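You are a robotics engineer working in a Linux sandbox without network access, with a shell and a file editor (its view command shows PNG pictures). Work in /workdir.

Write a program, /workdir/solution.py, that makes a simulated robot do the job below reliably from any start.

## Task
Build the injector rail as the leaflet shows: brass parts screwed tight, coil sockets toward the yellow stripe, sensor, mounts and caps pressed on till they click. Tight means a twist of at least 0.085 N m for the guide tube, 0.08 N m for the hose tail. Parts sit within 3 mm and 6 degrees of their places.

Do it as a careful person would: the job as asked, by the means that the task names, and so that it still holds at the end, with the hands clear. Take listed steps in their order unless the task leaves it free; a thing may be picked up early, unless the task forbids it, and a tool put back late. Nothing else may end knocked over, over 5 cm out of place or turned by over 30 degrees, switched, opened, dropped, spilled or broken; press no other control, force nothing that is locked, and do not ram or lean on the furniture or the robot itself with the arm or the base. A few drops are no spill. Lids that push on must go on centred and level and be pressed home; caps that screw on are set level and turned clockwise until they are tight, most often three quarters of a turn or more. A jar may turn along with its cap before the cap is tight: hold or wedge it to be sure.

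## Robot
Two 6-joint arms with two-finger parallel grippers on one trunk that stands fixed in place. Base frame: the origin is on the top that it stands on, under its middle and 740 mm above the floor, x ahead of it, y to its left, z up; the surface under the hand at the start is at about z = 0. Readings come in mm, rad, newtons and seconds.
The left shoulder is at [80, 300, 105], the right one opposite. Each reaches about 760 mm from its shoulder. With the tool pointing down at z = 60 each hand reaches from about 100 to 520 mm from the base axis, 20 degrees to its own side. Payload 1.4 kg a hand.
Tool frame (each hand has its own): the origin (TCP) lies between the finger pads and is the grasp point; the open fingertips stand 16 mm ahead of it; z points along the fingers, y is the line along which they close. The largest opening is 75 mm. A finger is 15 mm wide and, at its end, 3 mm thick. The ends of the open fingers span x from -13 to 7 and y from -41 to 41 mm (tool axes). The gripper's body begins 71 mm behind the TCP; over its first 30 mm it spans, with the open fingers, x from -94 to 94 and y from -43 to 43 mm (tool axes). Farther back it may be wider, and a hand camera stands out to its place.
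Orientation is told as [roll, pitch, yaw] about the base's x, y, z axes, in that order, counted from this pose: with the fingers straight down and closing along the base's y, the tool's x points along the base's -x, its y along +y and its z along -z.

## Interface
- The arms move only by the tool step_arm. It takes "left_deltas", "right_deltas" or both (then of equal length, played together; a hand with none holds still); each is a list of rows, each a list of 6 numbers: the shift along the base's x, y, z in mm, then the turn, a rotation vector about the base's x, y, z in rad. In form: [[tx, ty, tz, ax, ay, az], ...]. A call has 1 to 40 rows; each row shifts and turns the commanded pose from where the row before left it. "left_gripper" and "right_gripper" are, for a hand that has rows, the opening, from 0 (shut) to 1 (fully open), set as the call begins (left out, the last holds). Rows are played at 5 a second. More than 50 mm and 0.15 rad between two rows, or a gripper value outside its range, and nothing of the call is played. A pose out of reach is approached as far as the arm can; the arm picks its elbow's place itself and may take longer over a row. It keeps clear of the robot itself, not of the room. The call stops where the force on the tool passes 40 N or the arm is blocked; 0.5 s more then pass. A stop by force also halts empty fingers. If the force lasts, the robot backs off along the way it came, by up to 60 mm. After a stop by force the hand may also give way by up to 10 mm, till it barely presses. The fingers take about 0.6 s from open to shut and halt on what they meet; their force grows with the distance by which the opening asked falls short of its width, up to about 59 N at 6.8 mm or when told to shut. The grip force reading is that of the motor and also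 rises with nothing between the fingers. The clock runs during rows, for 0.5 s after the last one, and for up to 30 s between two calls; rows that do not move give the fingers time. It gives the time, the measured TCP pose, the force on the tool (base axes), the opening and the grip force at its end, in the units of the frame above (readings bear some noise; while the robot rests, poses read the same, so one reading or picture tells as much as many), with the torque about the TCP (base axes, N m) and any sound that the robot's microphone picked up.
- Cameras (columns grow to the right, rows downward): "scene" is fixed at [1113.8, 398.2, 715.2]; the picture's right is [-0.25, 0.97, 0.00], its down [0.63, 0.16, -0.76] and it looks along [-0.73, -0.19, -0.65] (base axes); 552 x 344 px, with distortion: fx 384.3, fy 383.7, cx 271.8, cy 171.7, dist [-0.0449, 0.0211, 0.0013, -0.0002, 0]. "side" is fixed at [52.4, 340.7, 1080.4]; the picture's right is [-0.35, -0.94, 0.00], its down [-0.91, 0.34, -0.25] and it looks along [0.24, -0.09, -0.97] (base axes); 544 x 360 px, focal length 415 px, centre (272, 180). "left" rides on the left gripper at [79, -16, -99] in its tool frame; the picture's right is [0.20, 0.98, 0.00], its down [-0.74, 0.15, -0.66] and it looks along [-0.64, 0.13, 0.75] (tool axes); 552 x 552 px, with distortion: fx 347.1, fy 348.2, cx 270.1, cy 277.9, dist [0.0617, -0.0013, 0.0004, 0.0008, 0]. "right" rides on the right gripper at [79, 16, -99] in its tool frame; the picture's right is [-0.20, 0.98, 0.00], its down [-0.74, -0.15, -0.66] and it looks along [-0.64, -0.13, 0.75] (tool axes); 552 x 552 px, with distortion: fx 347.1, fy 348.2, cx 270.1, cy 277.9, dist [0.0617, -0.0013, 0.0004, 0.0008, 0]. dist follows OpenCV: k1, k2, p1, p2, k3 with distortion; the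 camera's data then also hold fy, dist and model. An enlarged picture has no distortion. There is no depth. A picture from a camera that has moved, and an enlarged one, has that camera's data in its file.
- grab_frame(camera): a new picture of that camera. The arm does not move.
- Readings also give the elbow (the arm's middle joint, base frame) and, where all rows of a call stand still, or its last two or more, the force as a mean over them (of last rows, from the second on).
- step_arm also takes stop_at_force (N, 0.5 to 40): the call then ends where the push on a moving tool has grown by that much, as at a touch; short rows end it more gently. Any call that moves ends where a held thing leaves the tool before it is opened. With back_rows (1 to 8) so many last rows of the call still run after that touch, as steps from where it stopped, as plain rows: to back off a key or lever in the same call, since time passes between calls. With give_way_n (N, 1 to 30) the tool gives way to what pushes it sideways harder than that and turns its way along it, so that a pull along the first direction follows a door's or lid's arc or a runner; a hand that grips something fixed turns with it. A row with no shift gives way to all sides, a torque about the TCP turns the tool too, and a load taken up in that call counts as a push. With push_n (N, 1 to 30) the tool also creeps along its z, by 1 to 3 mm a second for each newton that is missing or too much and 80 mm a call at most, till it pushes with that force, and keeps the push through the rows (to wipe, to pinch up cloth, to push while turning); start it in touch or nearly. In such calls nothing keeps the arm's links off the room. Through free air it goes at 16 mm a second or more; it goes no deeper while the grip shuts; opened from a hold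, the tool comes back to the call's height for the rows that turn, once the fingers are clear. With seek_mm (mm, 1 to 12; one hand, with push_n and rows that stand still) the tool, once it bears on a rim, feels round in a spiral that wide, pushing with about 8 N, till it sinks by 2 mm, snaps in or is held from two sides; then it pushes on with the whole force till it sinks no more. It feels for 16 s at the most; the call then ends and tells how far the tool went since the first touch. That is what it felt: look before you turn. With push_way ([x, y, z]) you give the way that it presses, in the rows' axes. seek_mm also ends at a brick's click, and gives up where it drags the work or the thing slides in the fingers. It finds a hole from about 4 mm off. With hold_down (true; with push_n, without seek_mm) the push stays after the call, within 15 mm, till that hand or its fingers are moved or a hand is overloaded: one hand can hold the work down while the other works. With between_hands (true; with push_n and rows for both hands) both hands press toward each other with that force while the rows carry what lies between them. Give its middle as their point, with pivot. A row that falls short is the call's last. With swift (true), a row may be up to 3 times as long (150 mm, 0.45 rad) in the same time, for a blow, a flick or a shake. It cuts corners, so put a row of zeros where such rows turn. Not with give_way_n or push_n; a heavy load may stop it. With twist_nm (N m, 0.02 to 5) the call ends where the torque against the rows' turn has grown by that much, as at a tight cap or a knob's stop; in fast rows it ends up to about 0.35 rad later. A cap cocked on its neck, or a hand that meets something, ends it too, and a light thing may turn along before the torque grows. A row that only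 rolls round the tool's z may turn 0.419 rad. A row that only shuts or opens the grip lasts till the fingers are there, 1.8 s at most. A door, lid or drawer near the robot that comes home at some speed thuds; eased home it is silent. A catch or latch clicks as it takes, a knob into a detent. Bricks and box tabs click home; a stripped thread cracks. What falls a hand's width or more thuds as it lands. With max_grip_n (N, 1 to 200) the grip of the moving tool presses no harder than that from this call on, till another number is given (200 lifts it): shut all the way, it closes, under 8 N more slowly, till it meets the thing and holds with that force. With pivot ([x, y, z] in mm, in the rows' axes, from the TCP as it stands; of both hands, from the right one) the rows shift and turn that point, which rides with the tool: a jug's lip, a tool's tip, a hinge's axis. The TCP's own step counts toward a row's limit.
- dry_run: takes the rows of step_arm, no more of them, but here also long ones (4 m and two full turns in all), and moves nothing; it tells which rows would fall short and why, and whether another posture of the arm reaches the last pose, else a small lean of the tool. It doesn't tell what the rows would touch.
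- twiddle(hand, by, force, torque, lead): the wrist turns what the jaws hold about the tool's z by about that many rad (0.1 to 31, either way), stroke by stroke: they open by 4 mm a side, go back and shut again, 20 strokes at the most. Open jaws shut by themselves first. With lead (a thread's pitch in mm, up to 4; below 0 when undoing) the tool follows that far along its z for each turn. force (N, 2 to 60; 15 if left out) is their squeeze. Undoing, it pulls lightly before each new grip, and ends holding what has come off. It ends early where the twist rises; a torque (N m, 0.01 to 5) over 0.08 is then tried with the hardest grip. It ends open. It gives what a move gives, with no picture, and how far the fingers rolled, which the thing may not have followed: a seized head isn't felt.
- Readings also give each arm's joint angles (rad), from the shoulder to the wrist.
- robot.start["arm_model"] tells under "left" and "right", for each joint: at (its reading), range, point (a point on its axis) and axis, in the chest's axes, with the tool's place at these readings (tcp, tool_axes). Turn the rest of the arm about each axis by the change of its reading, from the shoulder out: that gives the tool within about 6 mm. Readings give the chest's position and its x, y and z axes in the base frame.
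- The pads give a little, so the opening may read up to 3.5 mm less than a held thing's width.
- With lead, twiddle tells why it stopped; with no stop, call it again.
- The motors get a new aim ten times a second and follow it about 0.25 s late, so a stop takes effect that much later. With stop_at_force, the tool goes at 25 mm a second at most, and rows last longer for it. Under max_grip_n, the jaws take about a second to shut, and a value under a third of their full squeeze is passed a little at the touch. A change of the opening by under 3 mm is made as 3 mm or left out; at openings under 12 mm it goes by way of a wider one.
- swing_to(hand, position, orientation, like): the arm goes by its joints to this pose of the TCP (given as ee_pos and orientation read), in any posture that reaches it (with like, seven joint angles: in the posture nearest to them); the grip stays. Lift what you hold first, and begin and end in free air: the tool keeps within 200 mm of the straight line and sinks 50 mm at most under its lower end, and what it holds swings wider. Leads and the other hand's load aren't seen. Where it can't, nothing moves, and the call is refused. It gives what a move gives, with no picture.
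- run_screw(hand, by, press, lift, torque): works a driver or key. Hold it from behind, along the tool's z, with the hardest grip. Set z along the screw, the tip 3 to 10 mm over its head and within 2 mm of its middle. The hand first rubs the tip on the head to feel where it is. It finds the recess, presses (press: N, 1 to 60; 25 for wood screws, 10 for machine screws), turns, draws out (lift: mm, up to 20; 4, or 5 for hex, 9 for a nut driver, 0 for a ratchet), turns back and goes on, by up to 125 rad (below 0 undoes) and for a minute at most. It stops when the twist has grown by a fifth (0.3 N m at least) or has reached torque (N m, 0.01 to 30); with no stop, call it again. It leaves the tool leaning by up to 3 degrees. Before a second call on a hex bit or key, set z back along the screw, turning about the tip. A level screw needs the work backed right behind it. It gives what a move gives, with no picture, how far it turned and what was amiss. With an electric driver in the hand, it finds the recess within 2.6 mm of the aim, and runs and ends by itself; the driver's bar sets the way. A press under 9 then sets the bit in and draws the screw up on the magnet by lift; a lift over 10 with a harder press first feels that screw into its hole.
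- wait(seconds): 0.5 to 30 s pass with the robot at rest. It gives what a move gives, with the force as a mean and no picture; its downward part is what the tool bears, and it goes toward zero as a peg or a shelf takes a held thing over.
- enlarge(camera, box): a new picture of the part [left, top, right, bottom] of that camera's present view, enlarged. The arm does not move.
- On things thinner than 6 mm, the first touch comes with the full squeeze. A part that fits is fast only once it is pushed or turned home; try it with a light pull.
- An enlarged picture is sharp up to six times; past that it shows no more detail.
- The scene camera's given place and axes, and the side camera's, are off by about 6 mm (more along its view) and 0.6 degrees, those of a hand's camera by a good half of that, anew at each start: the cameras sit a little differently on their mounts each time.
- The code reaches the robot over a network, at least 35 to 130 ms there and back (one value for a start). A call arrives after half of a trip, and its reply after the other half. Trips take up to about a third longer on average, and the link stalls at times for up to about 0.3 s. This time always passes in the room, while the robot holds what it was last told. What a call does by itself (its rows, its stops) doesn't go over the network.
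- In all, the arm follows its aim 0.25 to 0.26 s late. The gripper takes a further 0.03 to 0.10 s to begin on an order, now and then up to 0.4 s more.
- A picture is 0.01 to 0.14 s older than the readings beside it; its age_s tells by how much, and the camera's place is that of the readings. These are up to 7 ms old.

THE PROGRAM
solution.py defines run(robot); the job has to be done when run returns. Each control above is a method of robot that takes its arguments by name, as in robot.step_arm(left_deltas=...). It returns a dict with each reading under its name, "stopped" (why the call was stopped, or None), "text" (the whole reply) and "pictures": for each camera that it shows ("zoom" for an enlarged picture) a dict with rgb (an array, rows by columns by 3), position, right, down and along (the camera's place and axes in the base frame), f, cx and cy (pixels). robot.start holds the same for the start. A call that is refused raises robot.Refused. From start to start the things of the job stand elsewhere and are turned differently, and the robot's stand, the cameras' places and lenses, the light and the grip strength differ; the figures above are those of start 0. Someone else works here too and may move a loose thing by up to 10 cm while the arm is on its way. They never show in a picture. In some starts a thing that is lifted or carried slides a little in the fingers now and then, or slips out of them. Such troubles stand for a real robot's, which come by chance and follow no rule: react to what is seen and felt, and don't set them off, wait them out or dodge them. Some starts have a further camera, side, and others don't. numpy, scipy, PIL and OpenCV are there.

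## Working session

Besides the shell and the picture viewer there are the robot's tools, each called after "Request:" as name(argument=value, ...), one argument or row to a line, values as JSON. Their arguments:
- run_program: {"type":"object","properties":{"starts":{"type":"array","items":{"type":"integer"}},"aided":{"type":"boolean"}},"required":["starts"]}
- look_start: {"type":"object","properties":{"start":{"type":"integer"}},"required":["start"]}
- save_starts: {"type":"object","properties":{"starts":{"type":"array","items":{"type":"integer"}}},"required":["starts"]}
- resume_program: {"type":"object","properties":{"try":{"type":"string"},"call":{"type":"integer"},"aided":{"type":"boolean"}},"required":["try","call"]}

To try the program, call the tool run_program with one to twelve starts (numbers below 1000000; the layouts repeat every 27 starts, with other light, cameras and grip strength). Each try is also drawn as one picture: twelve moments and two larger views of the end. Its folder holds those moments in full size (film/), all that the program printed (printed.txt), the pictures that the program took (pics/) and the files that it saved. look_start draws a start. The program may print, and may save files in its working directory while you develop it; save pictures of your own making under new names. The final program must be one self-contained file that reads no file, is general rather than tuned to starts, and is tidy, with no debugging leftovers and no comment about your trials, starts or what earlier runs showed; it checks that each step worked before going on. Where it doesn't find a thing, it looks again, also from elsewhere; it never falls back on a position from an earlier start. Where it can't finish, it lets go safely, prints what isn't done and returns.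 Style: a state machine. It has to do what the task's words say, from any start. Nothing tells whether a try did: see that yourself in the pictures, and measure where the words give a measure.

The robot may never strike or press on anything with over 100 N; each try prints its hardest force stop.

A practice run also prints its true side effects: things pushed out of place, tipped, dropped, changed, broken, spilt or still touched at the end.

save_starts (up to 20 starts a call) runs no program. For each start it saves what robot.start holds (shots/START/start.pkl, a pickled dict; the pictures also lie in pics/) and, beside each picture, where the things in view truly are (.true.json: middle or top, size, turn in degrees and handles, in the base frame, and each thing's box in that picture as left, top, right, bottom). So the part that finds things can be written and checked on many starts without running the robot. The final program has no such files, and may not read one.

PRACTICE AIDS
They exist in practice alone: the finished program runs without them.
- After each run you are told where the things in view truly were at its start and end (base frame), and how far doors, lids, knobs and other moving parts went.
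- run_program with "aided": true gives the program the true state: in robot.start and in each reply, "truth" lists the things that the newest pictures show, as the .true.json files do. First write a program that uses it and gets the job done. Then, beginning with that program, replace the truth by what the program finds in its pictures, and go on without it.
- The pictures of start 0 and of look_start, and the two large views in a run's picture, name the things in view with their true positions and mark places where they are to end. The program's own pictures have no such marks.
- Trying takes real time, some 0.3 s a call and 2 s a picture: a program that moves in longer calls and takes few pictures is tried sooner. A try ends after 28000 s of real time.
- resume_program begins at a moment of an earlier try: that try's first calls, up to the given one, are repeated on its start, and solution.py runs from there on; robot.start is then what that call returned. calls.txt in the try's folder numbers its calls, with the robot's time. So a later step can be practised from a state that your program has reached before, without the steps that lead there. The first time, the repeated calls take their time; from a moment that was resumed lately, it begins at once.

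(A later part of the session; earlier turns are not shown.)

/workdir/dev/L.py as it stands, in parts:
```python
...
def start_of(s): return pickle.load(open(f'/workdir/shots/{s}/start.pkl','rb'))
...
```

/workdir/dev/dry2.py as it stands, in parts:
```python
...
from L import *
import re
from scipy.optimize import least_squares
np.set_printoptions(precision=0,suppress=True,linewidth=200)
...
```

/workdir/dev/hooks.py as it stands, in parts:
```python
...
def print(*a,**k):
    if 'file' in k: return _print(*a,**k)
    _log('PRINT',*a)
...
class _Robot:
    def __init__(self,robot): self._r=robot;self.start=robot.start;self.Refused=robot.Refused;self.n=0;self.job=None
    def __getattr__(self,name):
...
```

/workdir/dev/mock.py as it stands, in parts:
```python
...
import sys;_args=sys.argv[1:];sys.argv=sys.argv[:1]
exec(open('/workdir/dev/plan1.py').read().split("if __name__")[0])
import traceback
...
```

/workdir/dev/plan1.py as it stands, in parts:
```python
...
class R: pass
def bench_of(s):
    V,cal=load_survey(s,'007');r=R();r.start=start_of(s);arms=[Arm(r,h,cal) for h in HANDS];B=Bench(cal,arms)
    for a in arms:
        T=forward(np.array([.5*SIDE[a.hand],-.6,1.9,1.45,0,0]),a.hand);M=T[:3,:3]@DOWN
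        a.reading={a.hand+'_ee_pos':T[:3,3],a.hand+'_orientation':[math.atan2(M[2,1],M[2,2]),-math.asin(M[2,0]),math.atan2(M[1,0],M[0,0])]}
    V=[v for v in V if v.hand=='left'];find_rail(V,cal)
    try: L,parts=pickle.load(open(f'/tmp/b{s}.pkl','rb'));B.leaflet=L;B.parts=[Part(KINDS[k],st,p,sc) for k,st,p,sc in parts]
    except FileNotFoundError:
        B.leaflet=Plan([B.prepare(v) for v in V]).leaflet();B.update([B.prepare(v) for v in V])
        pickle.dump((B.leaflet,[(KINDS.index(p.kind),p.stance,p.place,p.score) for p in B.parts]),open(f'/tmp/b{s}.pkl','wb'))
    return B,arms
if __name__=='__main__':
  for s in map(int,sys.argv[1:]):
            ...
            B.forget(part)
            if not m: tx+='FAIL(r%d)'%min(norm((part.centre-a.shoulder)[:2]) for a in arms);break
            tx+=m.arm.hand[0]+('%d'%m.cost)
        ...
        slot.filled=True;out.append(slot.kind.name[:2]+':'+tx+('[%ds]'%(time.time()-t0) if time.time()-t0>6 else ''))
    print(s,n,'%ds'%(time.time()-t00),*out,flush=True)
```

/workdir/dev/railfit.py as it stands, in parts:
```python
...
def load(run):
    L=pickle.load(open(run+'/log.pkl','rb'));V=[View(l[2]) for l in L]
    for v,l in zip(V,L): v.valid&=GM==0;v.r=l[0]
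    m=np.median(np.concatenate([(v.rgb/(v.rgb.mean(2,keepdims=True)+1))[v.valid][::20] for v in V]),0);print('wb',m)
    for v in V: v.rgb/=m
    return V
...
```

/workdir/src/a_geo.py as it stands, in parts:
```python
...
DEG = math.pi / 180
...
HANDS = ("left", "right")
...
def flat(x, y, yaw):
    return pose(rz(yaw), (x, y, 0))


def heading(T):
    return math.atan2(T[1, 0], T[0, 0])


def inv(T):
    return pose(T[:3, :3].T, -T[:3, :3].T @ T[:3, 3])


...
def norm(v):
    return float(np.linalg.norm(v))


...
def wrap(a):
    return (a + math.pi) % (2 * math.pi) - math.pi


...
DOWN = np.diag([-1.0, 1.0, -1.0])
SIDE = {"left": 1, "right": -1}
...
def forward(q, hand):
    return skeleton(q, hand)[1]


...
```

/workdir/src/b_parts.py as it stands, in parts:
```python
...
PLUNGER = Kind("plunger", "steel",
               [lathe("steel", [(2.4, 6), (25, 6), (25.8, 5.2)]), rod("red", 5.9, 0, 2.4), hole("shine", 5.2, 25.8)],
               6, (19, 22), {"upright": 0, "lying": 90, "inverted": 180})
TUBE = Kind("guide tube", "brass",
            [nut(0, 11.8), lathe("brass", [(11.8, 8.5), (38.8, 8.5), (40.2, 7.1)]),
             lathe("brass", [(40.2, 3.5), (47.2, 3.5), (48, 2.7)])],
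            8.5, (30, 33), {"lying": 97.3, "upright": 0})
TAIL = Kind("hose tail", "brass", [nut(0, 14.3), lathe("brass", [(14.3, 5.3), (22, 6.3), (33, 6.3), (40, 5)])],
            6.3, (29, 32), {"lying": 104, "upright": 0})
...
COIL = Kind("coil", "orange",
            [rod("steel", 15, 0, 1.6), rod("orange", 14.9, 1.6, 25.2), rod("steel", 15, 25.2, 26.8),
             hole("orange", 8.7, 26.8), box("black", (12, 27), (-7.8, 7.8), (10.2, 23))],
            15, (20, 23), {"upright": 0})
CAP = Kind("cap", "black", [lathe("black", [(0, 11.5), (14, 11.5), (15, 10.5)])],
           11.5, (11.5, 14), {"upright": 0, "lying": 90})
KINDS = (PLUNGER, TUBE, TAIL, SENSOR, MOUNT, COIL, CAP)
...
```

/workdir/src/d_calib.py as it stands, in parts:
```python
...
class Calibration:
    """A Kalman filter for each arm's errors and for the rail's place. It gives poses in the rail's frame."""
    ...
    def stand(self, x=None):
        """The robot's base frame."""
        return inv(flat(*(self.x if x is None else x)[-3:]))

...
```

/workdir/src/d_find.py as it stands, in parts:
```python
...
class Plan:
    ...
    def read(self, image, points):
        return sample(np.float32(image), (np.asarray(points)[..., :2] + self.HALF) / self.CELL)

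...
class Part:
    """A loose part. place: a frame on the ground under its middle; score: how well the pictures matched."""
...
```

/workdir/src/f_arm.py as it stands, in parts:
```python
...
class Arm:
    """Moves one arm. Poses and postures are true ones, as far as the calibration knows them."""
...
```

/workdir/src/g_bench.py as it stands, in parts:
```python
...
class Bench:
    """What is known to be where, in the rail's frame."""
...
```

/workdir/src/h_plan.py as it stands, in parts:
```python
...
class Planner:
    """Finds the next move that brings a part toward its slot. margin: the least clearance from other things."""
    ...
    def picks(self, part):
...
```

Request:
run_program(
  starts=[12,13,14,15,16,17,18,19,20,21,22,23],
)

```text
start 12: the program ran to its end; ended at 112 s after 69 calls; force stops 0; side effects: none; picture: runs/017_start12/film.png
truly, at the start (base frame, mm): plunger middle [419.0, 107.0, 13.0], turned 45.0 degrees; injector coil middle [355.0, 704.0, 14.0], turned -8.0 degrees; plunger middle [198.0, 22.0, 13.0], turned 96.0 degrees; injector coil middle [493.0, 470.0, 14.0], turned 130.0 degrees; plunger middle [237.0, 114.0, 13.0], turned -67.0 degrees; injector coil middle [451.0, 367.0, 14.0], turned 169.0 degrees; plunger middle [499.0, 248.0, 13.0], turned 48.0 degrees; injector coil middle [258.0, 704.0, 14.0], turned -32.0 degrees; guide tube middle [485.0, 738.0, 10.0], turned -163.0 degrees; coil cap middle [354.0, 104.0, 8.0], turned -101.0 degrees; guide tube middle [265.0, 388.0, 10.0], turned -111.0 degrees; coil cap middle [216.0, 257.0, 8.0], turned -38.0 degrees; guide tube middle [222.0, 336.0, 10.0], turned 12.0 degrees; coil cap middle [454.0, 256.0, 8.0], turned 57.0 degrees; guide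 tube middle [506.0, 633.0, 10.0], turned -66.0 degrees; coil cap middle [361.0, -32.0, 8.0], turned 18.0 degrees
truly, at the end (base frame, mm): plunger middle [419.0, 107.0, 13.0], turned 45.0 degrees; injector coil middle [355.0, 704.0, 14.0], turned -8.0 degrees; plunger middle [198.0, 22.0, 13.0], turned 96.0 degrees; injector coil middle [493.0, 470.0, 14.0], turned 130.0 degrees; plunger middle [237.0, 114.0, 13.0], turned -67.0 degrees; injector coil middle [451.0, 367.0, 14.0], turned 169.0 degrees; plunger middle [499.0, 248.0, 13.0], turned 48.0 degrees; injector coil middle [258.0, 704.0, 14.0], turned -32.0 degrees; guide tube middle [485.0, 738.0, 10.0], turned -163.0 degrees; coil cap middle [354.0, 104.0, 8.0], turned -101.0 degrees; guide tube middle [265.0, 388.0, 10.0], turned -111.0 degrees; coil cap middle [216.0, 257.0, 8.0], turned -38.0 degrees; guide tube middle [222.0, 336.0, 10.0], turned 12.0 degrees; coil cap middle [454.0, 256.0, 8.0], turned 57.0 degrees; guide tube middle [506.0, 633.0, 10.0], turned -66.0 degrees; coil cap middle [361.0, -32.0, 8.0], turned 18.0 degrees
[8, 4, 1, 1, 2, 5, 4]
t 112 .................... effort 0 cpu 19

start 13: the program ran to its end; ended at 109 s after 69 calls; force stops 0; side effects: none; picture: runs/017_start13/film.png
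truly, at the start (base frame, mm): plunger middle [418.0, 449.0, 13.0], turned -104.0 degrees; injector coil middle [277.0, 640.0, 14.0], turned 170.0 degrees; plunger middle [251.0, 347.0, 13.0], turned -55.0 degrees; injector coil middle [480.0, 572.0, 14.0], turned -140.0 degrees; plunger middle [406.0, 239.0, 13.0], turned 109.0 degrees; injector coil middle [113.0, 508.0, 14.0], turned -99.0 degrees; plunger middle [418.0, 348.0, 13.0], turned -16.0 degrees; injector coil middle [529.0, 489.0, 14.0], turned -53.0 degrees; guide tube middle [126.0, 587.0, 10.0], turned 114.0 degrees; coil cap middle [453.0, 471.0, 8.0], turned 104.0 degrees; guide tube middle [571.0, 800.0, 10.0], turned 32.0 degrees; coil cap middle [202.0, 56.0, 8.0], turned 41.0 degrees; guide tube middle [394.0, 704.0, 10.0], turned -119.0 degrees; coil cap middle [542.0, 431.0, 8.0], turned 77.0 degrees; guide tube middle [221.0, 724.0, 10.0], turned 163.0 degrees; coil cap middle [469.0, 126.0, 8.0], turned -180.0 degrees
truly, at the end (base frame, mm): plunger middle [418.0, 449.0, 13.0], turned -104.0 degrees; injector coil middle [277.0, 640.0, 14.0], turned 170.0 degrees; plunger middle [251.0, 347.0, 13.0], turned -55.0 degrees; injector coil middle [480.0, 572.0, 14.0], turned -140.0 degrees; plunger middle [406.0, 239.0, 13.0], turned 109.0 degrees; injector coil middle [113.0, 508.0, 14.0], turned -99.0 degrees; plunger middle [418.0, 348.0, 13.0], turned -16.0 degrees; injector coil middle [529.0, 489.0, 14.0], turned -53.0 degrees; guide tube middle [126.0, 587.0, 10.0], turned 114.0 degrees; coil cap middle [453.0, 471.0, 8.0], turned 104.0 degrees; guide tube middle [571.0, 800.0, 10.0], turned 32.0 degrees; coil cap middle [202.0, 56.0, 8.0], turned 41.0 degrees; guide tube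 middle [394.0, 704.0, 10.0], turned -119.0 degrees; coil cap middle [542.0, 431.0, 8.0], turned 77.0 degrees; guide tube middle [221.0, 724.0, 10.0], turned 163.0 degrees; coil cap middle [469.0, 126.0, 8.0], turned -180.0 degrees
[6, 3, 2, 1, 2, 4, 4]
t 108 .................... effort 0 cpu 18

start 14: the program ran to its end; ended at 117 s after 69 calls; force stops 0; side effects: none; picture: runs/017_start14/film.png
truly, at the start (base frame, mm): plunger middle [488.0, 69.0, 13.0], turned 120.0 degrees; injector coil middle [167.0, 358.0, 14.0], turned -150.0 degrees; plunger middle [417.0, 9.0, 13.0], turned -115.0 degrees; injector coil middle [504.0, 552.0, 14.0], turned 123.0 degrees; plunger middle [329.0, 127.0, 13.0], turned -104.0 degrees; injector coil middle [408.0, 392.0, 14.0], turned -21.0 degrees; plunger middle [214.0, 237.0, 13.0], turned -72.0 degrees; injector coil middle [423.0, 483.0, 14.0], turned 121.0 degrees; guide tube middle [144.0, 434.0, 10.0], turned -116.0 degrees; coil cap middle [186.0, 130.0, 8.0], turned 179.0 degrees; guide tube middle [313.0, 581.0, 10.0], turned -152.0 degrees; coil cap middle [141.0, 59.0, 8.0], turned -21.0 degrees; guide tube middle [432.0, 248.0, 10.0], turned 7.0 degrees; coil cap middle [296.0, -108.0, 8.0], turned -91.0 degrees; guide tube middle [482.0, 687.0, 10.0], turned -59.0 degrees; coil cap middle [373.0, -71.0, 8.0], turned -129.0 degrees
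truly, at the end (base frame, mm): plunger middle [488.0, 69.0, 13.0], turned 120.0 degrees; injector coil middle [167.0, 358.0, 14.0], turned -150.0 degrees; plunger middle [417.0, 9.0, 13.0], turned -115.0 degrees; injector coil middle [504.0, 552.0, 14.0], turned 123.0 degrees; plunger middle [329.0, 127.0, 13.0], turned -104.0 degrees; injector coil middle [408.0, 392.0, 14.0], turned -21.0 degrees; plunger middle [214.0, 237.0, 13.0], turned -72.0 degrees; injector coil middle [423.0, 483.0, 14.0], turned 121.0 degrees; guide tube middle [144.0, 434.0, 10.0], turned -116.0 degrees; coil cap middle [186.0, 130.0, 8.0], turned 179.0 degrees; guide tube middle [313.0, 581.0, 10.0], turned -152.0 degrees; coil cap middle [141.0, 59.0, 8.0], turned -21.0 degrees; guide tube middle [432.0, 248.0, 10.0], turned 7.0 degrees; coil cap middle [296.0, -108.0, 8.0], turned -91.0 degrees; guide tube middle [482.0, 687.0, 10.0], turned -59.0 degrees; coil cap middle [373.0, -71.0, 8.0], turned -129.0 degrees
[10, 4, 1, 1, 3, 6, 4]
t 116 .................... effort 0 cpu 20

start 15: the program ran to its end; ended at 113 s after 69 calls; force stops 0; side effects: none; picture: runs/017_start15/film.png
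truly, at the start (base frame, mm): plunger middle [476.0, 73.0, 13.0], turned -132.0 degrees; injector coil middle [312.0, 631.0, 14.0], turned 167.0 degrees; plunger middle [454.0, 261.0, 13.0], turned 5.0 degrees; injector coil middle [276.0, 520.0, 14.0], turned -142.0 degrees; plunger middle [206.0, 88.0, 13.0], turned 90.0 degrees; injector coil middle [465.0, 511.0, 14.0], turned -51.0 degrees; plunger middle [469.0, 291.0, 13.0], turned 22.0 degrees; injector coil middle [469.0, 383.0, 14.0], turned 35.0 degrees; guide tube middle [104.0, 493.0, 10.0], turned 74.0 degrees; coil cap middle [239.0, 391.0, 8.0], turned 117.0 degrees; guide tube middle [436.0, 588.0, 10.0], turned 33.0 degrees; coil cap middle [501.0, 172.0, 8.0], turned 93.0 degrees; guide tube middle [211.0, 680.0, 10.0], turned -75.0 degrees; coil cap middle [222.0, -73.0, 8.0], turned 176.0 degrees; guide tube middle [211.0, 506.0, 10.0], turned 107.0 degrees; coil cap middle [372.0, 36.0, 8.0], turned -117.0 degrees
truly, at the end (base frame, mm): plunger middle [476.0, 73.0, 13.0], turned -132.0 degrees; injector coil middle [312.0, 631.0, 14.0], turned 167.0 degrees; plunger middle [454.0, 261.0, 13.0], turned 5.0 degrees; injector coil middle [276.0, 520.0, 14.0], turned -142.0 degrees; injector coil middle [465.0, 511.0, 14.0], turned -51.0 degrees; plunger middle [469.0, 291.0, 13.0], turned 22.0 degrees; injector coil middle [469.0, 383.0, 14.0], turned 35.0 degrees; guide tube middle [104.0, 493.0, 10.0], turned 74.0 degrees; coil cap middle [239.0, 391.0, 8.0], turned 117.0 degrees; guide tube middle [436.0, 588.0, 10.0], turned 33.0 degrees; coil cap middle [501.0, 172.0, 8.0], turned 93.0 degrees; guide tube middle [211.0, 680.0, 10.0], turned -75.0 degrees; coil cap middle [222.0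, -73.0, 8.0], turned 176.0 degrees; guide tube middle [211.0, 506.0, 10.0], turned 107.0 degrees; coil cap middle [372.0, 36.0, 8.0], turned -117.0 degrees; hose tail middle [189.0, 13.0, 10.0], turned 118.0 degrees
[9, 4, 1, 1, 2, 4, 4]
t 113 .................... effort 0 cpu 19

start 16: the program ran to its end; ended at 115 s after 69 calls; force stops 0; side effects: none; picture: runs/017_start16/film.png
truly, at the start (base frame, mm): plunger middle [505.0, 8.0, 13.0], turned 29.0 degrees; injector coil middle [396.0, 580.0, 14.0], turned 106.0 degrees; plunger middle [458.0, 107.0, 13.0], turned -15.0 degrees; injector coil middle [186.0, 410.0, 14.0], turned 116.0 degrees; plunger middle [525.0, 128.0, 13.0], turned 18.0 degrees; injector coil middle [516.0, 259.0, 14.0], turned 8.0 degrees; plunger middle [431.0, 175.0, 13.0], turned 56.0 degrees; injector coil middle [247.0, 470.0, 14.0], turned 32.0 degrees; guide tube middle [405.0, 526.0, 10.0], turned -160.0 degrees; coil cap middle [243.0, 286.0, 8.0], turned -4.0 degrees; guide tube middle [628.0, 569.0, 10.0], turned 36.0 degrees; coil cap middle [205.0, 180.0, 8.0], turned 6.0 degrees; guide tube middle [175.0, 253.0, 10.0], turned 124.0 degrees; coil cap middle [250.0, 93.0, 8.0], turned 140.0 degrees; guide tube middle [267.0, 557.0, 10.0], turned -125.0 degrees; coil cap middle [391.0, -38.0, 8.0], turned -94.0 degrees
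truly, at the end (base frame, mm): plunger middle [505.0, 8.0, 13.0], turned 29.0 degrees; injector coil middle [396.0, 580.0, 14.0], turned 106.0 degrees; plunger middle [458.0, 107.0, 13.0], turned -15.0 degrees; injector coil middle [186.0, 410.0, 14.0], turned 116.0 degrees; plunger middle [525.0, 128.0, 13.0], turned 18.0 degrees; injector coil middle [516.0, 259.0, 14.0], turned 8.0 degrees; plunger middle [431.0, 175.0, 13.0], turned 56.0 degrees; injector coil middle [247.0, 470.0, 14.0], turned 32.0 degrees; guide tube middle [405.0, 526.0, 10.0], turned -160.0 degrees; coil cap middle [243.0, 286.0, 8.0], turned -4.0 degrees; guide tube middle [628.0, 569.0, 10.0], turned 36.0 degrees; coil cap middle [205.0, 180.0, 8.0], turned 6.0 degrees; guide tube middle [175.0, 253.0, 10.0], turned 124.0 degrees; coil cap middle [250.0, 93.0, 8.0], turned 140.0 degrees; guide tube middle [267.0, 557.0, 10.0], turned -125.0 degrees; coil cap middle [391.0, -38.0, 8.0], turned -94.0 degrees
[8, 4, 1, 1, 2, 3, 4]
t 114 .................... effort 0 cpu 19

start 17: the program ran to its end; ended at 119 s after 69 calls; force stops 0; side effects: none; picture: runs/017_start17/film.png
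truly, at the start (base frame, mm): plunger middle [469.0, -1.0, 13.0], turned 143.0 degrees; injector coil middle [441.0, 332.0, 14.0], turned 109.0 degrees; plunger middle [380.0, -131.0, 13.0], turned -32.0 degrees; injector coil middle [402.0, 137.0, 14.0], turned 60.0 degrees; plunger middle [162.0, 85.0, 13.0], turned -97.0 degrees; injector coil middle [289.0, 535.0, 14.0], turned -84.0 degrees; plunger middle [131.0, -100.0, 13.0], turned 151.0 degrees; injector coil middle [161.0, 365.0, 14.0], turned 136.0 degrees; guide tube middle [378.0, 269.0, 10.0], turned 125.0 degrees; coil cap middle [171.0, -254.0, 8.0], turned 114.0 degrees; guide tube middle [191.0, 205.0, 10.0], turned -136.0 degrees; coil cap middle [264.0, -249.0, 8.0], turned -126.0 degrees; guide tube middle [447.0, 455.0, 10.0], turned 118.0 degrees; coil cap middle [425.0, -179.0, 8.0], turned -85.0 degrees; guide tube middle [366.0, 403.0, 10.0], turned -5.0 degrees; coil cap middle [68.0, -139.0, 8.0], turned -112.0 degrees
truly, at the end (base frame, mm): plunger middle [469.0, -1.0, 13.0], turned 143.0 degrees; injector coil middle [441.0, 332.0, 14.0], turned 109.0 degrees; plunger middle [380.0, -131.0, 13.0], turned -32.0 degrees; injector coil middle [402.0, 137.0, 14.0], turned 60.0 degrees; plunger middle [162.0, 85.0, 13.0], turned -97.0 degrees; injector coil middle [289.0, 535.0, 14.0], turned -84.0 degrees; plunger middle [131.0, -100.0, 13.0], turned 151.0 degrees; injector coil middle [161.0, 365.0, 14.0], turned 136.0 degrees; guide tube middle [378.0, 269.0, 10.0], turned 125.0 degrees; coil cap middle [171.0, -254.0, 8.0], turned 114.0 degrees; guide tube middle [191.0, 205.0, 10.0], turned -136.0 degrees; coil cap middle [264.0, -249.0, 8.0], turned -126.0 degrees; guide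 tube middle [447.0, 455.0, 10.0], turned 118.0 degrees; coil cap middle [425.0, -179.0, 8.0], turned -85.0 degrees; guide tube middle [366.0, 403.0, 10.0], turned -5.0 degrees; coil cap middle [68.0, -139.0, 8.0], turned -112.0 degrees
[11, 4, 1, 1, 2, 4, 5]
t 119 .................... effort 0 cpu 21

start 18: the program ran to its end; ended at 112 s after 69 calls; force stops 0; side effects: none; picture: runs/017_start18/film.png
truly, at the start (base frame, mm): plunger middle [501.0, 288.0, 13.0], turned 162.0 degrees; injector coil middle [208.0, 466.0, 14.0], turned -174.0 degrees; plunger middle [204.0, 339.0, 13.0], turned 57.0 degrees; injector coil middle [478.0, 438.0, 14.0], turned -27.0 degrees; plunger middle [265.0, 42.0, 13.0], turned -133.0 degrees; injector coil middle [430.0, 240.0, 14.0], turned -93.0 degrees; plunger middle [177.0, 5.0, 13.0], turned -79.0 degrees; injector coil middle [497.0, 577.0, 14.0], turned -20.0 degrees; guide tube middle [328.0, 554.0, 10.0], turned -117.0 degrees; coil cap middle [539.0, 22.0, 8.0], turned -164.0 degrees; guide tube middle [314.0, 674.0, 10.0], turned -47.0 degrees; coil cap middle [424.0, -40.0, 8.0], turned 29.0 degrees; guide tube middle [422.0, 629.0, 10.0], turned 171.0 degrees; coil cap middle [368.0, 69.0, 8.0], turned 159.0 degrees; guide tube middle [393.0, 391.0, 10.0], turned -34.0 degrees; coil cap middle [207.0, 296.0, 8.0], turned -120.0 degrees
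truly, at the end (base frame, mm): plunger middle [501.0, 288.0, 13.0], turned 162.0 degrees; injector coil middle [208.0, 466.0, 14.0], turned -174.0 degrees; plunger middle [204.0, 339.0, 13.0], turned 57.0 degrees; injector coil middle [478.0, 438.0, 14.0], turned -27.0 degrees; injector coil middle [430.0, 240.0, 14.0], turned -93.0 degrees; plunger middle [177.0, 5.0, 13.0], turned -79.0 degrees; injector coil middle [497.0, 577.0, 14.0], turned -20.0 degrees; guide tube middle [328.0, 554.0, 10.0], turned -117.0 degrees; coil cap middle [539.0, 22.0, 8.0], turned -164.0 degrees; guide tube middle [314.0, 674.0, 10.0], turned -47.0 degrees; coil cap middle [424.0, -40.0, 8.0], turned 29.0 degrees; guide tube middle [422.0, 629.0, 10.0], turned 171.0 degrees; coil cap middle [368.0, 69.0, 8.0], turned 159.0 degrees; guide tube middle [393.0, 391.0, 10.0], turned -34.0 degrees; coil cap middle [207.0, 296.0, 8.0], turned -120.0 degrees; hose tail middle [204.0, 122.0, 10.0], turned 46.0 degrees
[8, 4, 1, 1, 2, 3, 4]
t 111 .................... effort 0 cpu 22

start 19: the program ran to its end; ended at 109 s after 69 calls; force stops 0; side effects: none; picture: runs/017_start19/film.png
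truly, at the start (base frame, mm): plunger middle [551.0, -35.0, 13.0], turned -9.0 degrees; injector coil middle [506.0, 405.0, 14.0], turned -151.0 degrees; plunger middle [501.0, 335.0, 13.0], turned 82.0 degrees; injector coil middle [544.0, 301.0, 14.0], turned -15.0 degrees; plunger middle [181.0, 43.0, 13.0], turned -169.0 degrees; injector coil middle [240.0, 383.0, 14.0], turned -116.0 degrees; plunger middle [378.0, 164.0, 13.0], turned -175.0 degrees; injector coil middle [403.0, 673.0, 14.0], turned 51.0 degrees; guide tube middle [536.0, 727.0, 10.0], turned -146.0 degrees; coil cap middle [503.0, 64.0, 8.0], turned 161.0 degrees; guide tube middle [440.0, 558.0, 10.0], turned 156.0 degrees; coil cap middle [482.0, 123.0, 8.0], turned 14.0 degrees; guide tube middle [517.0, 560.0, 10.0], turned -22.0 degrees; coil cap middle [604.0, 27.0, 8.0], turned -125.0 degrees; guide tube middle [128.0, 644.0, 10.0], turned 5.0 degrees; coil cap middle [211.0, 240.0, 8.0], turned 21.0 degrees
truly, at the end (base frame, mm): plunger middle [551.0, -35.0, 13.0], turned -9.0 degrees; injector coil middle [506.0, 405.0, 14.0], turned -151.0 degrees; plunger middle [501.0, 335.0, 13.0], turned 82.0 degrees; injector coil middle [544.0, 301.0, 14.0], turned -15.0 degrees; plunger middle [181.0, 43.0, 13.0], turned -169.0 degrees; injector coil middle [240.0, 383.0, 14.0], turned -116.0 degrees; plunger middle [378.0, 164.0, 13.0], turned -175.0 degrees; injector coil middle [403.0, 673.0, 14.0], turned 51.0 degrees; guide tube middle [536.0, 727.0, 10.0], turned -146.0 degrees; coil cap middle [503.0, 64.0, 8.0], turned 161.0 degrees; guide tube middle [440.0, 558.0, 10.0], turned 156.0 degrees; coil cap middle [482.0, 123.0, 8.0], turned 14.0 degrees; guide tube middle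 [517.0, 560.0, 10.0], turned -22.0 degrees; coil cap middle [604.0, 27.0, 8.0], turned -125.0 degrees; guide tube middle [128.0, 644.0, 10.0], turned 5.0 degrees; coil cap middle [211.0, 240.0, 8.0], turned 21.0 degrees
[5, 4, 2, 1, 2, 4, 4]
t 109 .................... effort 0 cpu 19

start 20: the program ran to its end; ended at 107 s after 69 calls; force stops 0; side effects: none; picture: runs/017_start20/film.png
truly, at the start (base frame, mm): plunger middle [441.0, 437.0, 13.0], turned -67.0 degrees; injector coil middle [420.0, 356.0, 14.0], turned -95.0 degrees; plunger middle [218.0, 151.0, 13.0], turned 168.0 degrees; injector coil middle [432.0, 525.0, 14.0], turned 119.0 degrees; plunger middle [204.0, 338.0, 13.0], turned 85.0 degrees; injector coil middle [268.0, 820.0, 14.0], turned 142.0 degrees; injector coil middle [425.0, 681.0, 14.0], turned -153.0 degrees; guide tube middle [355.0, 552.0, 10.0], turned -170.0 degrees; coil cap middle [476.0, 383.0, 8.0], turned 167.0 degrees; guide tube middle [287.0, 619.0, 10.0], turned 53.0 degrees; coil cap middle [504.0, 39.0, 8.0], turned 171.0 degrees; guide tube middle [258.0, 427.0, 10.0], turned 80.0 degrees; coil cap middle [442.0, 249.0, 8.0], turned -128.0 degrees; guide tube middle [213.0, 674.0, 10.0], turned -99.0 degrees; coil cap middle [129.0, 154.0, 8.0], turned 155.0 degrees; hose tail middle [409.0, 90.0, 10.0], turned 94.0 degrees
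truly, at the end (base frame, mm): plunger middle [441.0, 437.0, 13.0], turned -67.0 degrees; injector coil middle [420.0, 356.0, 14.0], turned -95.0 degrees; plunger middle [218.0, 151.0, 13.0], turned 168.0 degrees; injector coil middle [432.0, 525.0, 14.0], turned 119.0 degrees; plunger middle [204.0, 338.0, 13.0], turned 85.0 degrees; injector coil middle [268.0, 820.0, 14.0], turned 142.0 degrees; plunger middle [495.0, 92.0, 13.0], turned 44.0 degrees; injector coil middle [425.0, 681.0, 14.0], turned -153.0 degrees; guide tube middle [355.0, 552.0, 10.0], turned -170.0 degrees; coil cap middle [476.0, 383.0, 8.0], turned 167.0 degrees; guide tube middle [287.0, 619.0, 10.0], turned 53.0 degrees; coil cap middle [504.0, 39.0, 8.0], turned 171.0 degrees; guide tube middle [258.0, 427.0, 10.0], turned 80.0 degrees; coil cap middle [442.0, 249.0, 8.0], turned -128.0 degrees; guide tube middle [213.0, 674.0, 10.0], turned -99.0 degrees; coil cap middle [129.0, 154.0, 8.0], turned 155.0 degrees
[11, 4, 2, 1, 1, 5, 4]
t 107 .................... effort 0 cpu 21

start 21: the program ran to its end; ended at 108 s after 69 calls; force stops 0; side effects: none; picture: runs/017_start21/film.png
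truly, at the start (base frame, mm): plunger middle [432.0, 105.0, 13.0], turned 142.0 degrees; injector coil middle [429.0, 377.0, 14.0], turned -16.0 degrees; plunger middle [262.0, -101.0, 13.0], turned 1.0 degrees; injector coil middle [449.0, 293.0, 14.0], turned 137.0 degrees; plunger middle [477.0, 146.0, 13.0], turned 51.0 degrees; injector coil middle [149.0, 281.0, 14.0], turned 48.0 degrees; plunger middle [445.0, 165.0, 13.0], turned 11.0 degrees; injector coil middle [516.0, 495.0, 14.0], turned -45.0 degrees; guide tube middle [190.0, 219.0, 10.0], turned -10.0 degrees; coil cap middle [184.0, 105.0, 8.0], turned 34.0 degrees; guide tube middle [376.0, 643.0, 10.0], turned -131.0 degrees; coil cap middle [382.0, 20.0, 8.0], turned 74.0 degrees; guide tube middle [185.0, 444.0, 10.0], turned 169.0 degrees; coil cap middle [135.0, 104.0, 8.0], turned -4.0 degrees; guide tube middle [386.0, 477.0, 10.0], turned -98.0 degrees; coil cap middle [260.0, -137.0, 8.0], turned 7.0 degrees
truly, at the end (base frame, mm): plunger middle [432.0, 105.0, 13.0], turned 142.0 degrees; injector coil middle [429.0, 377.0, 14.0], turned -16.0 degrees; plunger middle [262.0, -101.0, 13.0], turned 1.0 degrees; injector coil middle [449.0, 293.0, 14.0], turned 137.0 degrees; plunger middle [477.0, 146.0, 13.0], turned 51.0 degrees; injector coil middle [149.0, 281.0, 14.0], turned 48.0 degrees; plunger middle [445.0, 165.0, 13.0], turned 11.0 degrees; injector coil middle [516.0, 495.0, 14.0], turned -45.0 degrees; guide tube middle [190.0, 219.0, 10.0], turned -10.0 degrees; coil cap middle [184.0, 105.0, 8.0], turned 34.0 degrees; guide tube middle [376.0, 643.0, 10.0], turned -131.0 degrees; coil cap middle [382.0, 20.0, 8.0], turned 74.0 degrees; guide tube middle [185.0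, 444.0, 10.0], turned 169.0 degrees; coil cap middle [135.0, 104.0, 8.0], turned -4.0 degrees; guide tube middle [386.0, 477.0, 10.0], turned -98.0 degrees; coil cap middle [260.0, -137.0, 8.0], turned 7.0 degrees
[7, 3, 2, 1, 2, 4, 4]
t 108 .................... effort 0 cpu 20

start 22: the program ran to its end; ended at 105 s after 64 calls; force stops 0; side effects: none; picture: runs/017_start22/film.png
truly, at the start (base frame, mm): plunger middle [90.0, -23.0, 6.0], turned -128.0 degrees; injector coil middle [236.0, 208.0, 14.0], turned -177.0 degrees; plunger middle [149.0, 145.0, 13.0], turned 108.0 degrees; injector coil middle [414.0, 92.0, 14.0], turned 125.0 degrees; plunger middle [310.0, -38.0, 13.0], turned -77.0 degrees; injector coil middle [319.0, 440.0, 14.0], turned 83.0 degrees; plunger middle [340.0, -195.0, 13.0], turned -25.0 degrees; injector coil middle [548.0, 317.0, 14.0], turned 103.0 degrees; guide tube middle [354.0, 33.0, 10.0], turned 50.0 degrees; coil cap middle [222.0, -107.0, 8.0], turned -36.0 degrees; guide tube middle [280.0, 357.0, 10.0], turned -88.0 degrees; coil cap middle [338.0, -118.0, 8.0], turned -26.0 degrees; guide tube middle [530.0, 156.0, 10.0], turned -124.0 degrees; coil cap middle [172.0, -97.0, 8.0], turned 15.0 degrees; guide tube middle [467.0, 344.0, 10.0], turned 40.0 degrees; coil cap middle [181.0, 110.0, 8.0], turned 114.0 degrees
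truly, at the end (base frame, mm): plunger middle [90.0, -23.0, 6.0], turned -128.0 degrees; injector coil middle [236.0, 208.0, 14.0], turned -177.0 degrees; plunger middle [149.0, 145.0, 13.0], turned 108.0 degrees; injector coil middle [414.0, 92.0, 14.0], turned 125.0 degrees; plunger middle [310.0, -38.0, 13.0], turned -77.0 degrees; injector coil middle [319.0, 440.0, 14.0], turned 83.0 degrees; plunger middle [317.0, 110.0, 51.0], turned -25.0 degrees; injector coil middle [548.0, 317.0, 14.0], turned 103.0 degrees; guide tube middle [354.0, 33.0, 10.0], turned 50.0 degrees; coil cap middle [222.0, -107.0, 8.0], turned -36.0 degrees; guide tube middle [280.0, 357.0, 10.0], turned -88.0 degrees; coil cap middle [338.0, -118.0, 8.0], turned -26.0 degrees; guide tube middle [530.0, 156.0, 10.0], turned -124.0 degrees; coil cap middle [172.0, -97.0, 8.0], turned 15.0 degrees; guide tube middle [467.0, 344.0, 10.0], turned 40.0 degrees; coil cap middle [181.0, 110.0, 8.0], turned 114.0 degrees
CRASH                                                                                                   ~~~~~~^^^^^^^^^^^^^^^
  File "solution.py", line 2196, in _truth
    L=job.arm.robot.last.get('truth') or [];out=[]
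      ^^^^^^^^^^^^^^^^^^^^^^
AttributeError: 'function' object has no attribute 'get'

t 105 .................... effort 4 cpu 17

start 23: the program ran to its end; ended at 109 s after 69 calls; force stops 0; side effects: none; picture: runs/017_start23/film.png
truly, at the start (base frame, mm): plunger middle [431.0, -130.0, 13.0], turned -32.0 degrees; injector coil middle [280.0, 478.0, 14.0], turned 41.0 degrees; plunger middle [440.0, 132.0, 13.0], turned -166.0 degrees; injector coil middle [594.0, 582.0, 14.0], turned 98.0 degrees; plunger middle [589.0, 39.0, 13.0], turned -22.0 degrees; injector coil middle [297.0, 723.0, 14.0], turned 41.0 degrees; plunger middle [438.0, -11.0, 13.0], turned 86.0 degrees; injector coil middle [525.0, 512.0, 14.0], turned -100.0 degrees; guide tube middle [509.0, 252.0, 10.0], turned -112.0 degrees; coil cap middle [494.0, 67.0, 8.0], turned -106.0 degrees; guide tube middle [405.0, 546.0, 10.0], turned -27.0 degrees; coil cap middle [517.0, 368.0, 8.0], turned -141.0 degrees; guide tube middle [249.0, 294.0, 10.0], turned 107.0 degrees; coil cap middle [517.0, 142.0, 8.0], turned -157.0 degrees; guide tube middle [619.0, 685.0, 10.0], turned 47.0 degrees; coil cap middle [545.0, -23.0, 8.0], turned 143.0 degrees
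truly, at the end (base frame, mm): plunger middle [431.0, -130.0, 13.0], turned -32.0 degrees; injector coil middle [280.0, 478.0, 14.0], turned 41.0 degrees; plunger middle [440.0, 132.0, 13.0], turned -166.0 degrees; injector coil middle [594.0, 582.0, 14.0], turned 98.0 degrees; plunger middle [589.0, 39.0, 13.0], turned -22.0 degrees; injector coil middle [297.0, 723.0, 14.0], turned 41.0 degrees; plunger middle [438.0, -11.0, 13.0], turned 86.0 degrees; injector coil middle [525.0, 512.0, 14.0], turned -100.0 degrees; guide tube middle [509.0, 252.0, 10.0], turned -112.0 degrees; coil cap middle [494.0, 67.0, 8.0], turned -106.0 degrees; guide tube middle [405.0, 546.0, 10.0], turned -27.0 degrees; coil cap middle [517.0, 368.0, 8.0], turned -141.0 degrees; guide tube middle [249.0, 294.0, 10.0], turned 107.0 degrees; coil cap middle [517.0, 142.0, 8.0], turned -157.0 degrees; guide tube middle [619.0, 685.0, 10.0], turned 47.0 degrees; coil cap middle [545.0, -23.0, 8.0], turned 143.0 degrees
[9, 3, 1, 1, 2, 4, 4]
t 109 .................... effort 0 cpu 18
```

```bash
cd /workdir && sed -i "s/self._r=robot;self.start=robot.start;/self._r=robot;self.last={};self.start=robot.start;/" dev/hooks.py && grep -E "PRINT|right cal|REJ|out of" runs/017_start*/log.txt | cut -c1-220 | sed 's/runs.017_//;s/.log.txt//' | grep -v "right calibrated True" | head -20; cat > dev/maps1.py <<'E'
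exec(open('/workdir/dev/L.py').read())
Ls=pickle.load(open('dev/layouts.pkl','rb'));N={'plunger':PLUNGER,'injector coil':COIL,'guide tube':TUBE,'coil cap':CAP,'hose tail':TAIL}
run=sys.argv[1]
for s in map(int,sys.argv[2:]):
  for m in ('map1','map2'):
    try: x,P,L,parts=pickle.load(open(f'runs/{run}_start{s}/{m}.pkl','rb'))
    except FileNotFoundError: continue
    W=flat(*x[-3:]);parts=[Part(KINDS[k],st,W@p,sc) for k,st,p,sc in parts];used=set();o=[]
    for t in Ls[s%27]:
        if t['name'] not in N: continue
        c=[p for p in parts if norm(p.centre[:2]-t['centre'][:2])<25]
        c.sort(key=lambda p:p.kind is not N[t['name']])
        if not c: o.append('MISS %s(%d,%d)'%(t['name'].split()[-1],*t['centre'][:2]))
        else:
            used.add(c[0])
            if c[0].kind is not N[t['name']]: o.append('WRONG %s as %s %.2f(%d,%d)'%(t['name'].split()[-1],c[0].kind.name,c[0].score,*t['centre'][:2]))
    ex=['%s/%s(%d,%d)%d'%(p.kind.name[:3],p.stance[0],*p.centre[:2],p.score*100) for p in parts if p not in used]
    print(s,m,'rail',x[-3:-1].round(),*o,'|',*(ex if m=='map1' else []))
E
OMP_NUM_THREADS=1 python3 dev/maps1.py 017 12 13 14 15 16 17 18 19 20 21 22 23
```

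```text
start18: 111.9   look REJ sup 0.76 len 371 sur 8.6
start22:  69.5 PRINT Trouble: no clear way for the arm
12 map1 rail [351. 368.] | hos/l(436,-5)75 mou/l(449,157)88 mou/l(567,55)81 sen/l(347,175)70 plu/l(427,8)36
12 map2 rail [350. 369.] |
13 map1 rail [333. 435.] | hos/l(548,38)79 mou/l(488,401)84 mou/l(525,87)81 sen/l(245,275)79 plu/u(280,-58)36
13 map2 rail [335. 430.] WRONG tube as hose tail 0.78(126,587) |
14 map1 rail [305. 326.] | hos/l(362,87)91 mou/l(79,125)88 mou/l(421,123)85 sen/l(348,10)63 plu/l(317,597)41 plu/l(459,716)30 plu/u(598,105)34 plu/l(-69,765)31
14 map2 rail [305. 326.] |
15 map1 rail [360. 339.] | hos/l(191,9)92 mou/l(265,216)88 mou/l(541,115)83 sen/l(466,-74)68 plu/l(222,487)38 plu/l(211,700)39 plu/l(100,474)40
15 map2 rail [359. 340.] |
16 map1 rail [337. 245.] | hos/l(113,-77)88 mou/l(408,63)87 mou/l(493,-92)81 sen/l(175,37)73 plu/u(257,538)32 plu/l(425,528)32
16 map2 rail [337. 247.] WRONG coil as plunger 0.30(247,470) |
17 map1 rail [276. 149.] | hos/l(506,-161)88 mou/l(499,-86)81 mou/l(437,28)85 sen/l(297,-123)77 cap/u(815,523)55 plu/u(488,-167)34 plu/u(212,218)38 plu/u(359,415)42 plu/u(399,255)42 plu/u(131,650)44
17 map2 rail [272. 145.] |
18 map1 rail [327. 301.] | hos/l(208,120)90 mou/l(540,-25)83 mou/l(194,-74)87 sen/l(430,56)74 plu/u(449,618)40 plu/u(300,-192)32 plu/u(95,204)31
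18 map2 rail [326. 296.] MISS coil(430,240) |
19 map1 rail [369. 353.] | hos/l(243,123)90 mou/l(486,229)86 mou/l(185,301)85 sen/l(473,-56)76
19 map2 rail [368. 354.] |
20 map1 rail [328. 384.] | mou/l(446,-73)83 sen/l(401,164)72 plu/l(219,694)35 plu/l(381,556)43 plu/u(716,701)36 plu/u(498,91)53 plu/u(259,-102)34 plu/l(-82,788)35 plu/l(43,200)32
20 map2 rail [329. 380.] |
21 map1 rail [333. 232.] | hos/l(443,216)89 mou/l(476,-108)82 mou/l(409,-140)80 sen/l(484,23)67 plu/l(466,216)35 plu/u(283,-266)32 plu/u(88,-219)34
21 map2 rail [334. 235.] WRONG tube as hose tail 0.64(185,444) |
22 map1 rail [347. 168.] | hos/l(275,-85)88 mou/l(536,77)85 mou/l(211,-48)86 sen/l(236,40)72 plu/u(336,23)43 plu/l(281,-101)31 plu/u(270,-65)37 plu/l(538,175)37 plu/l(313,748)30
23 map1 rail [383. 315.] | hos/l(213,122)85 mou/l(440,-91)85 mou/l(463,188)83 sen/l(258,35)75 plu/u(391,553)45
23 map2 rail [383. 311.] WRONG tube as plunger 0.36(405,546) |
```

```bash
cd /workdir && mkdir -p dev/maps && for s in 12 13 14 15 16 17 18 19 20 21 22 23; do cp runs/017_start$s/map1.pkl dev/maps/$s.pkl; done; python3 - <<'E'
import sys;sys.argv=sys.argv[:1]
exec(open('/workdir/dev/plan1.py').read().split("if __name__")[0])
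for s in range(12):
    B,arms=bench_of(s);c=B.calibration
    pickle.dump((c.x,c.P,B.leaflet,[(KINDS.index(p.kind),p.stance,p.place,p.score) for p in B.parts]),open(f'dev/maps/{s}.pkl','wb'))
s=open('dev/plan1.py').read()
a=s.index('def bench_of');b=s.index('if __name__')
s=s[:a]+'''def bench_of(s):
    r=R();r.start=start_of(s);cal=Calibration(r.start);arms=[Arm(r,h,cal) for h in HANDS];B=Bench(cal,arms)
    for a in arms:
        T=forward(np.array([.5*SIDE[a.hand],-.6,1.9,1.45,0,0]),a.hand);M=T[:3,:3]@DOWN
        a.reading={a.hand+'_ee_pos':T[:3,3],a.hand+'_orientation':[math.atan2(M[2,1],M[2,2]),-math.asin(M[2,0]),math.atan2(M[1,0],M[0,0])]}
    cal.x,cal.P,B.leaflet,parts=pickle.load(open(f'/workdir/dev/maps/{s}.pkl','rb'));B.parts=[Part(KINDS[k],st,p,sc) for k,st,p,sc in parts]
    return B,arms
'''+s[b:]
s=s.replace("if not m: tx+='FAIL(r%d)'%min(norm((part.centre-a.shoulder)[:2]) for a in arms);break","if not m: tx+='FAIL(r%d)'%min(norm((part.centre-a.shoulder)[:2]) for a in arms);break")
s=s.replace("    print(s,n,'%ds'%(time.time()-t00),*out,flush=True)","    import re\n    print(s,'%ds'%(time.time()-t00),*[o for o in out if 'FAIL' in o or 'none' in o or '[' in o or ':r' in o or max(map(int,re.findall(r'\\d+',o)))>=30],flush=True)")
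open('dev/plan1.py','w').write(s)
E
export OMP_NUM_THREADS=1; (python3 dev/plan1.py 0 1 2 3 4 5 6 7 8 9 10 11 > /tmp/p1.txt 2>&1 &  python3 dev/plan1.py 12 13 14 15 16 17 18 19 20 21 22 23 > /tmp/p2.txt 2>&1; wait); cat /tmp/p1.txt /tmp/p2.txt
```

```text
Still running in the background as job /tmp/bash_jobs.1000/ab7b821da45d (pid 5321).
```

```bash
cat /tmp/p1.txt /tmp/p2.txt; uptime
```

```text
0 27s gu:l30Ll15Ul2 mo:r23Ll17Ul2 none
1 29s gu:l46Ll16Ul3 ca:FAIL(r607)
2 28s
3 369s pl:r6 pl:FAIL(r759) gu:l30Ll21Ul8[6s] mo:r21Ur7[199s] se:FAIL(r671) ho:l38Ll18Ul1 co:l19Ur7[72s] co:r15Ur9[70s] ca:FAIL(r701)
4 26s co:FAIL(r708)
5 24s gu:l32Ll15Ul2 co:FAIL(r659)
6 25s gu:l38Ll15Ul2 mo:r24Ll16Ul2
7 26s gu:l30Ll14Ul1 se:l34Ll7
8 30s pl:l36Ll13Ul2 gu:l45Ll16Ul2
12 29s pl:l31Ll14Ul2
13 21s gu:FAIL(r715)
14 25s
15 21s
16 22s
17 31s ho:l31Ll15Ul0 ca:r9Ul3
18 21s
19 25s
20 23s gu:l34Ll16Ul2 gu:l43Ll15Ul2 none
21 22s mo:l30Ll17Ul2 co:FAIL(r82)
22 23s
23 20s gu:FAIL(r681)
 16:22:44 up  4:59,  0 users,  load average: 1.09, 1.29, 1.09
```

```bash
kill -- -$(cat /tmp/bash_jobs.1000/ab7b821da45d/pid); cd /workdir; cat > dev/plan2.py <<'E'
import sys;_a=sys.argv[1:];sys.argv=sys.argv[:1]
exec(open('/workdir/dev/plan1.py').read().split("if __name__")[0])
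for s in map(int,_a):
    B,arms=bench_of(s);W=inv(B.calibration.stand())
    need={k:sum(x.kind is k for x in B.slots) for k in KINDS}
    B.parts=[p for k in KINDS for p in sorted([p for p in B.parts if p.kind is k],key=lambda p:-p.score)[:need[k]]]
    o=[]
    for p in B.parts:
        slot=next(x for x in B.slots if x.kind is p.kind);r=min(norm((p.centre-a.shoulder)[:2]) for a in arms)
        if 175<r<560 : continue
        P=Planner(B,arms,p,slot,4);n=P.picks(p)
        if len(n)<6:
            P2=Planner(B,arms,p,slot,1.5).picks(p);a=min(arms,key=lambda a:norm(p.centre-a.shoulder))
            o.append('%s/%s r%d rel%d n=%d/%d %s'%(p.kind.name[:4],p.stance[0],r,wrap(heading(p.place)-math.atan2(*(p.centre-a.shoulder)[1::-1]))/DEG,len(n),len(P2),['%d'%m.cost for m in n[:1]]))
    print(s,*o,sep=' | ',flush=True)
E
export OMP_NUM_THREADS=1; (timeout 500 python3 dev/plan2.py 0 1 2 3 4 5 6 7 8 9 10 11 > /tmp/p1.txt 2>&1 &  timeout 500 python3 dev/plan2.py 12 13 14 15 16 17 18 19 20 21 22 23 > /tmp/p2.txt 2>&1; wait); cat /tmp/p1.txt /tmp/p2.txt
```

```text
0
1 | cap/u r607 rel14 n=0/0 []
2
3 | plun/u r759 rel62 n=0/0 [] | sens/l r671 rel-80 n=0/0 [] | cap/u r701 rel61 n=0/0 []
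4 | coil/u r708 rel-80 n=0/0 []
5 | coil/u r659 rel72 n=0/0 []
6 | guid/l r630 rel-118 n=3/5 ['16']
7
8
9 | coil/u r636 rel2 n=5/7 ['9']
10
11
12
13 | guid/l r715 rel-11 n=0/0 []
14
15
16
17
18
19
20
21 | coil/u r82 rel-29 n=0/0 []
22
23 | guid/l r681 rel7 n=0/0 []
```

```bash
cd /workdir; python3 - <<'E'
import cv2,glob,numpy as np
ims=[]
for s in (1,3,21,20):
    f=glob.glob(f'shots/{s}/pics/*scene.png')[0];ims.append(cv2.resize(cv2.imread(f),(828,516),interpolation=cv2.INTER_CUBIC))
cv2.imwrite('/tmp/a.png',np.vstack([np.hstack(ims[:2]),np.hstack(ims[2:])]))
E
ls shots/1/pics shots/3/pics shots/21/pics shots/20/pics
```

```text
shots/1/pics:
000_left.json
000_left.png
000_left.true.json
000_right.json
000_right.png
000_right.true.json
000_scene.json
000_scene.png
000_scene.true.json
000_side.json
000_side.png
000_side.true.json

shots/20/pics:
000_left.json
000_left.png
000_left.true.json
000_right.json
000_right.png
000_right.true.json
000_scene.json
000_scene.png
000_scene.true.json
000_side.json
000_side.png
000_side.true.json

shots/21/pics:
000_left.json
000_left.png
000_left.true.json
000_right.json
000_right.png
000_right.true.json
000_scene.json
000_scene.png
000_scene.true.json
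000_side.json
000_side.png
000_side.true.json

shots/3/pics:
000_left.json
000_left.png
000_left.true.json
000_right.json
000_right.png
000_right.true.json
000_scene.json
000_scene.png
000_scene.true.json
000_side.json
000_side.png
000_side.true.json
```

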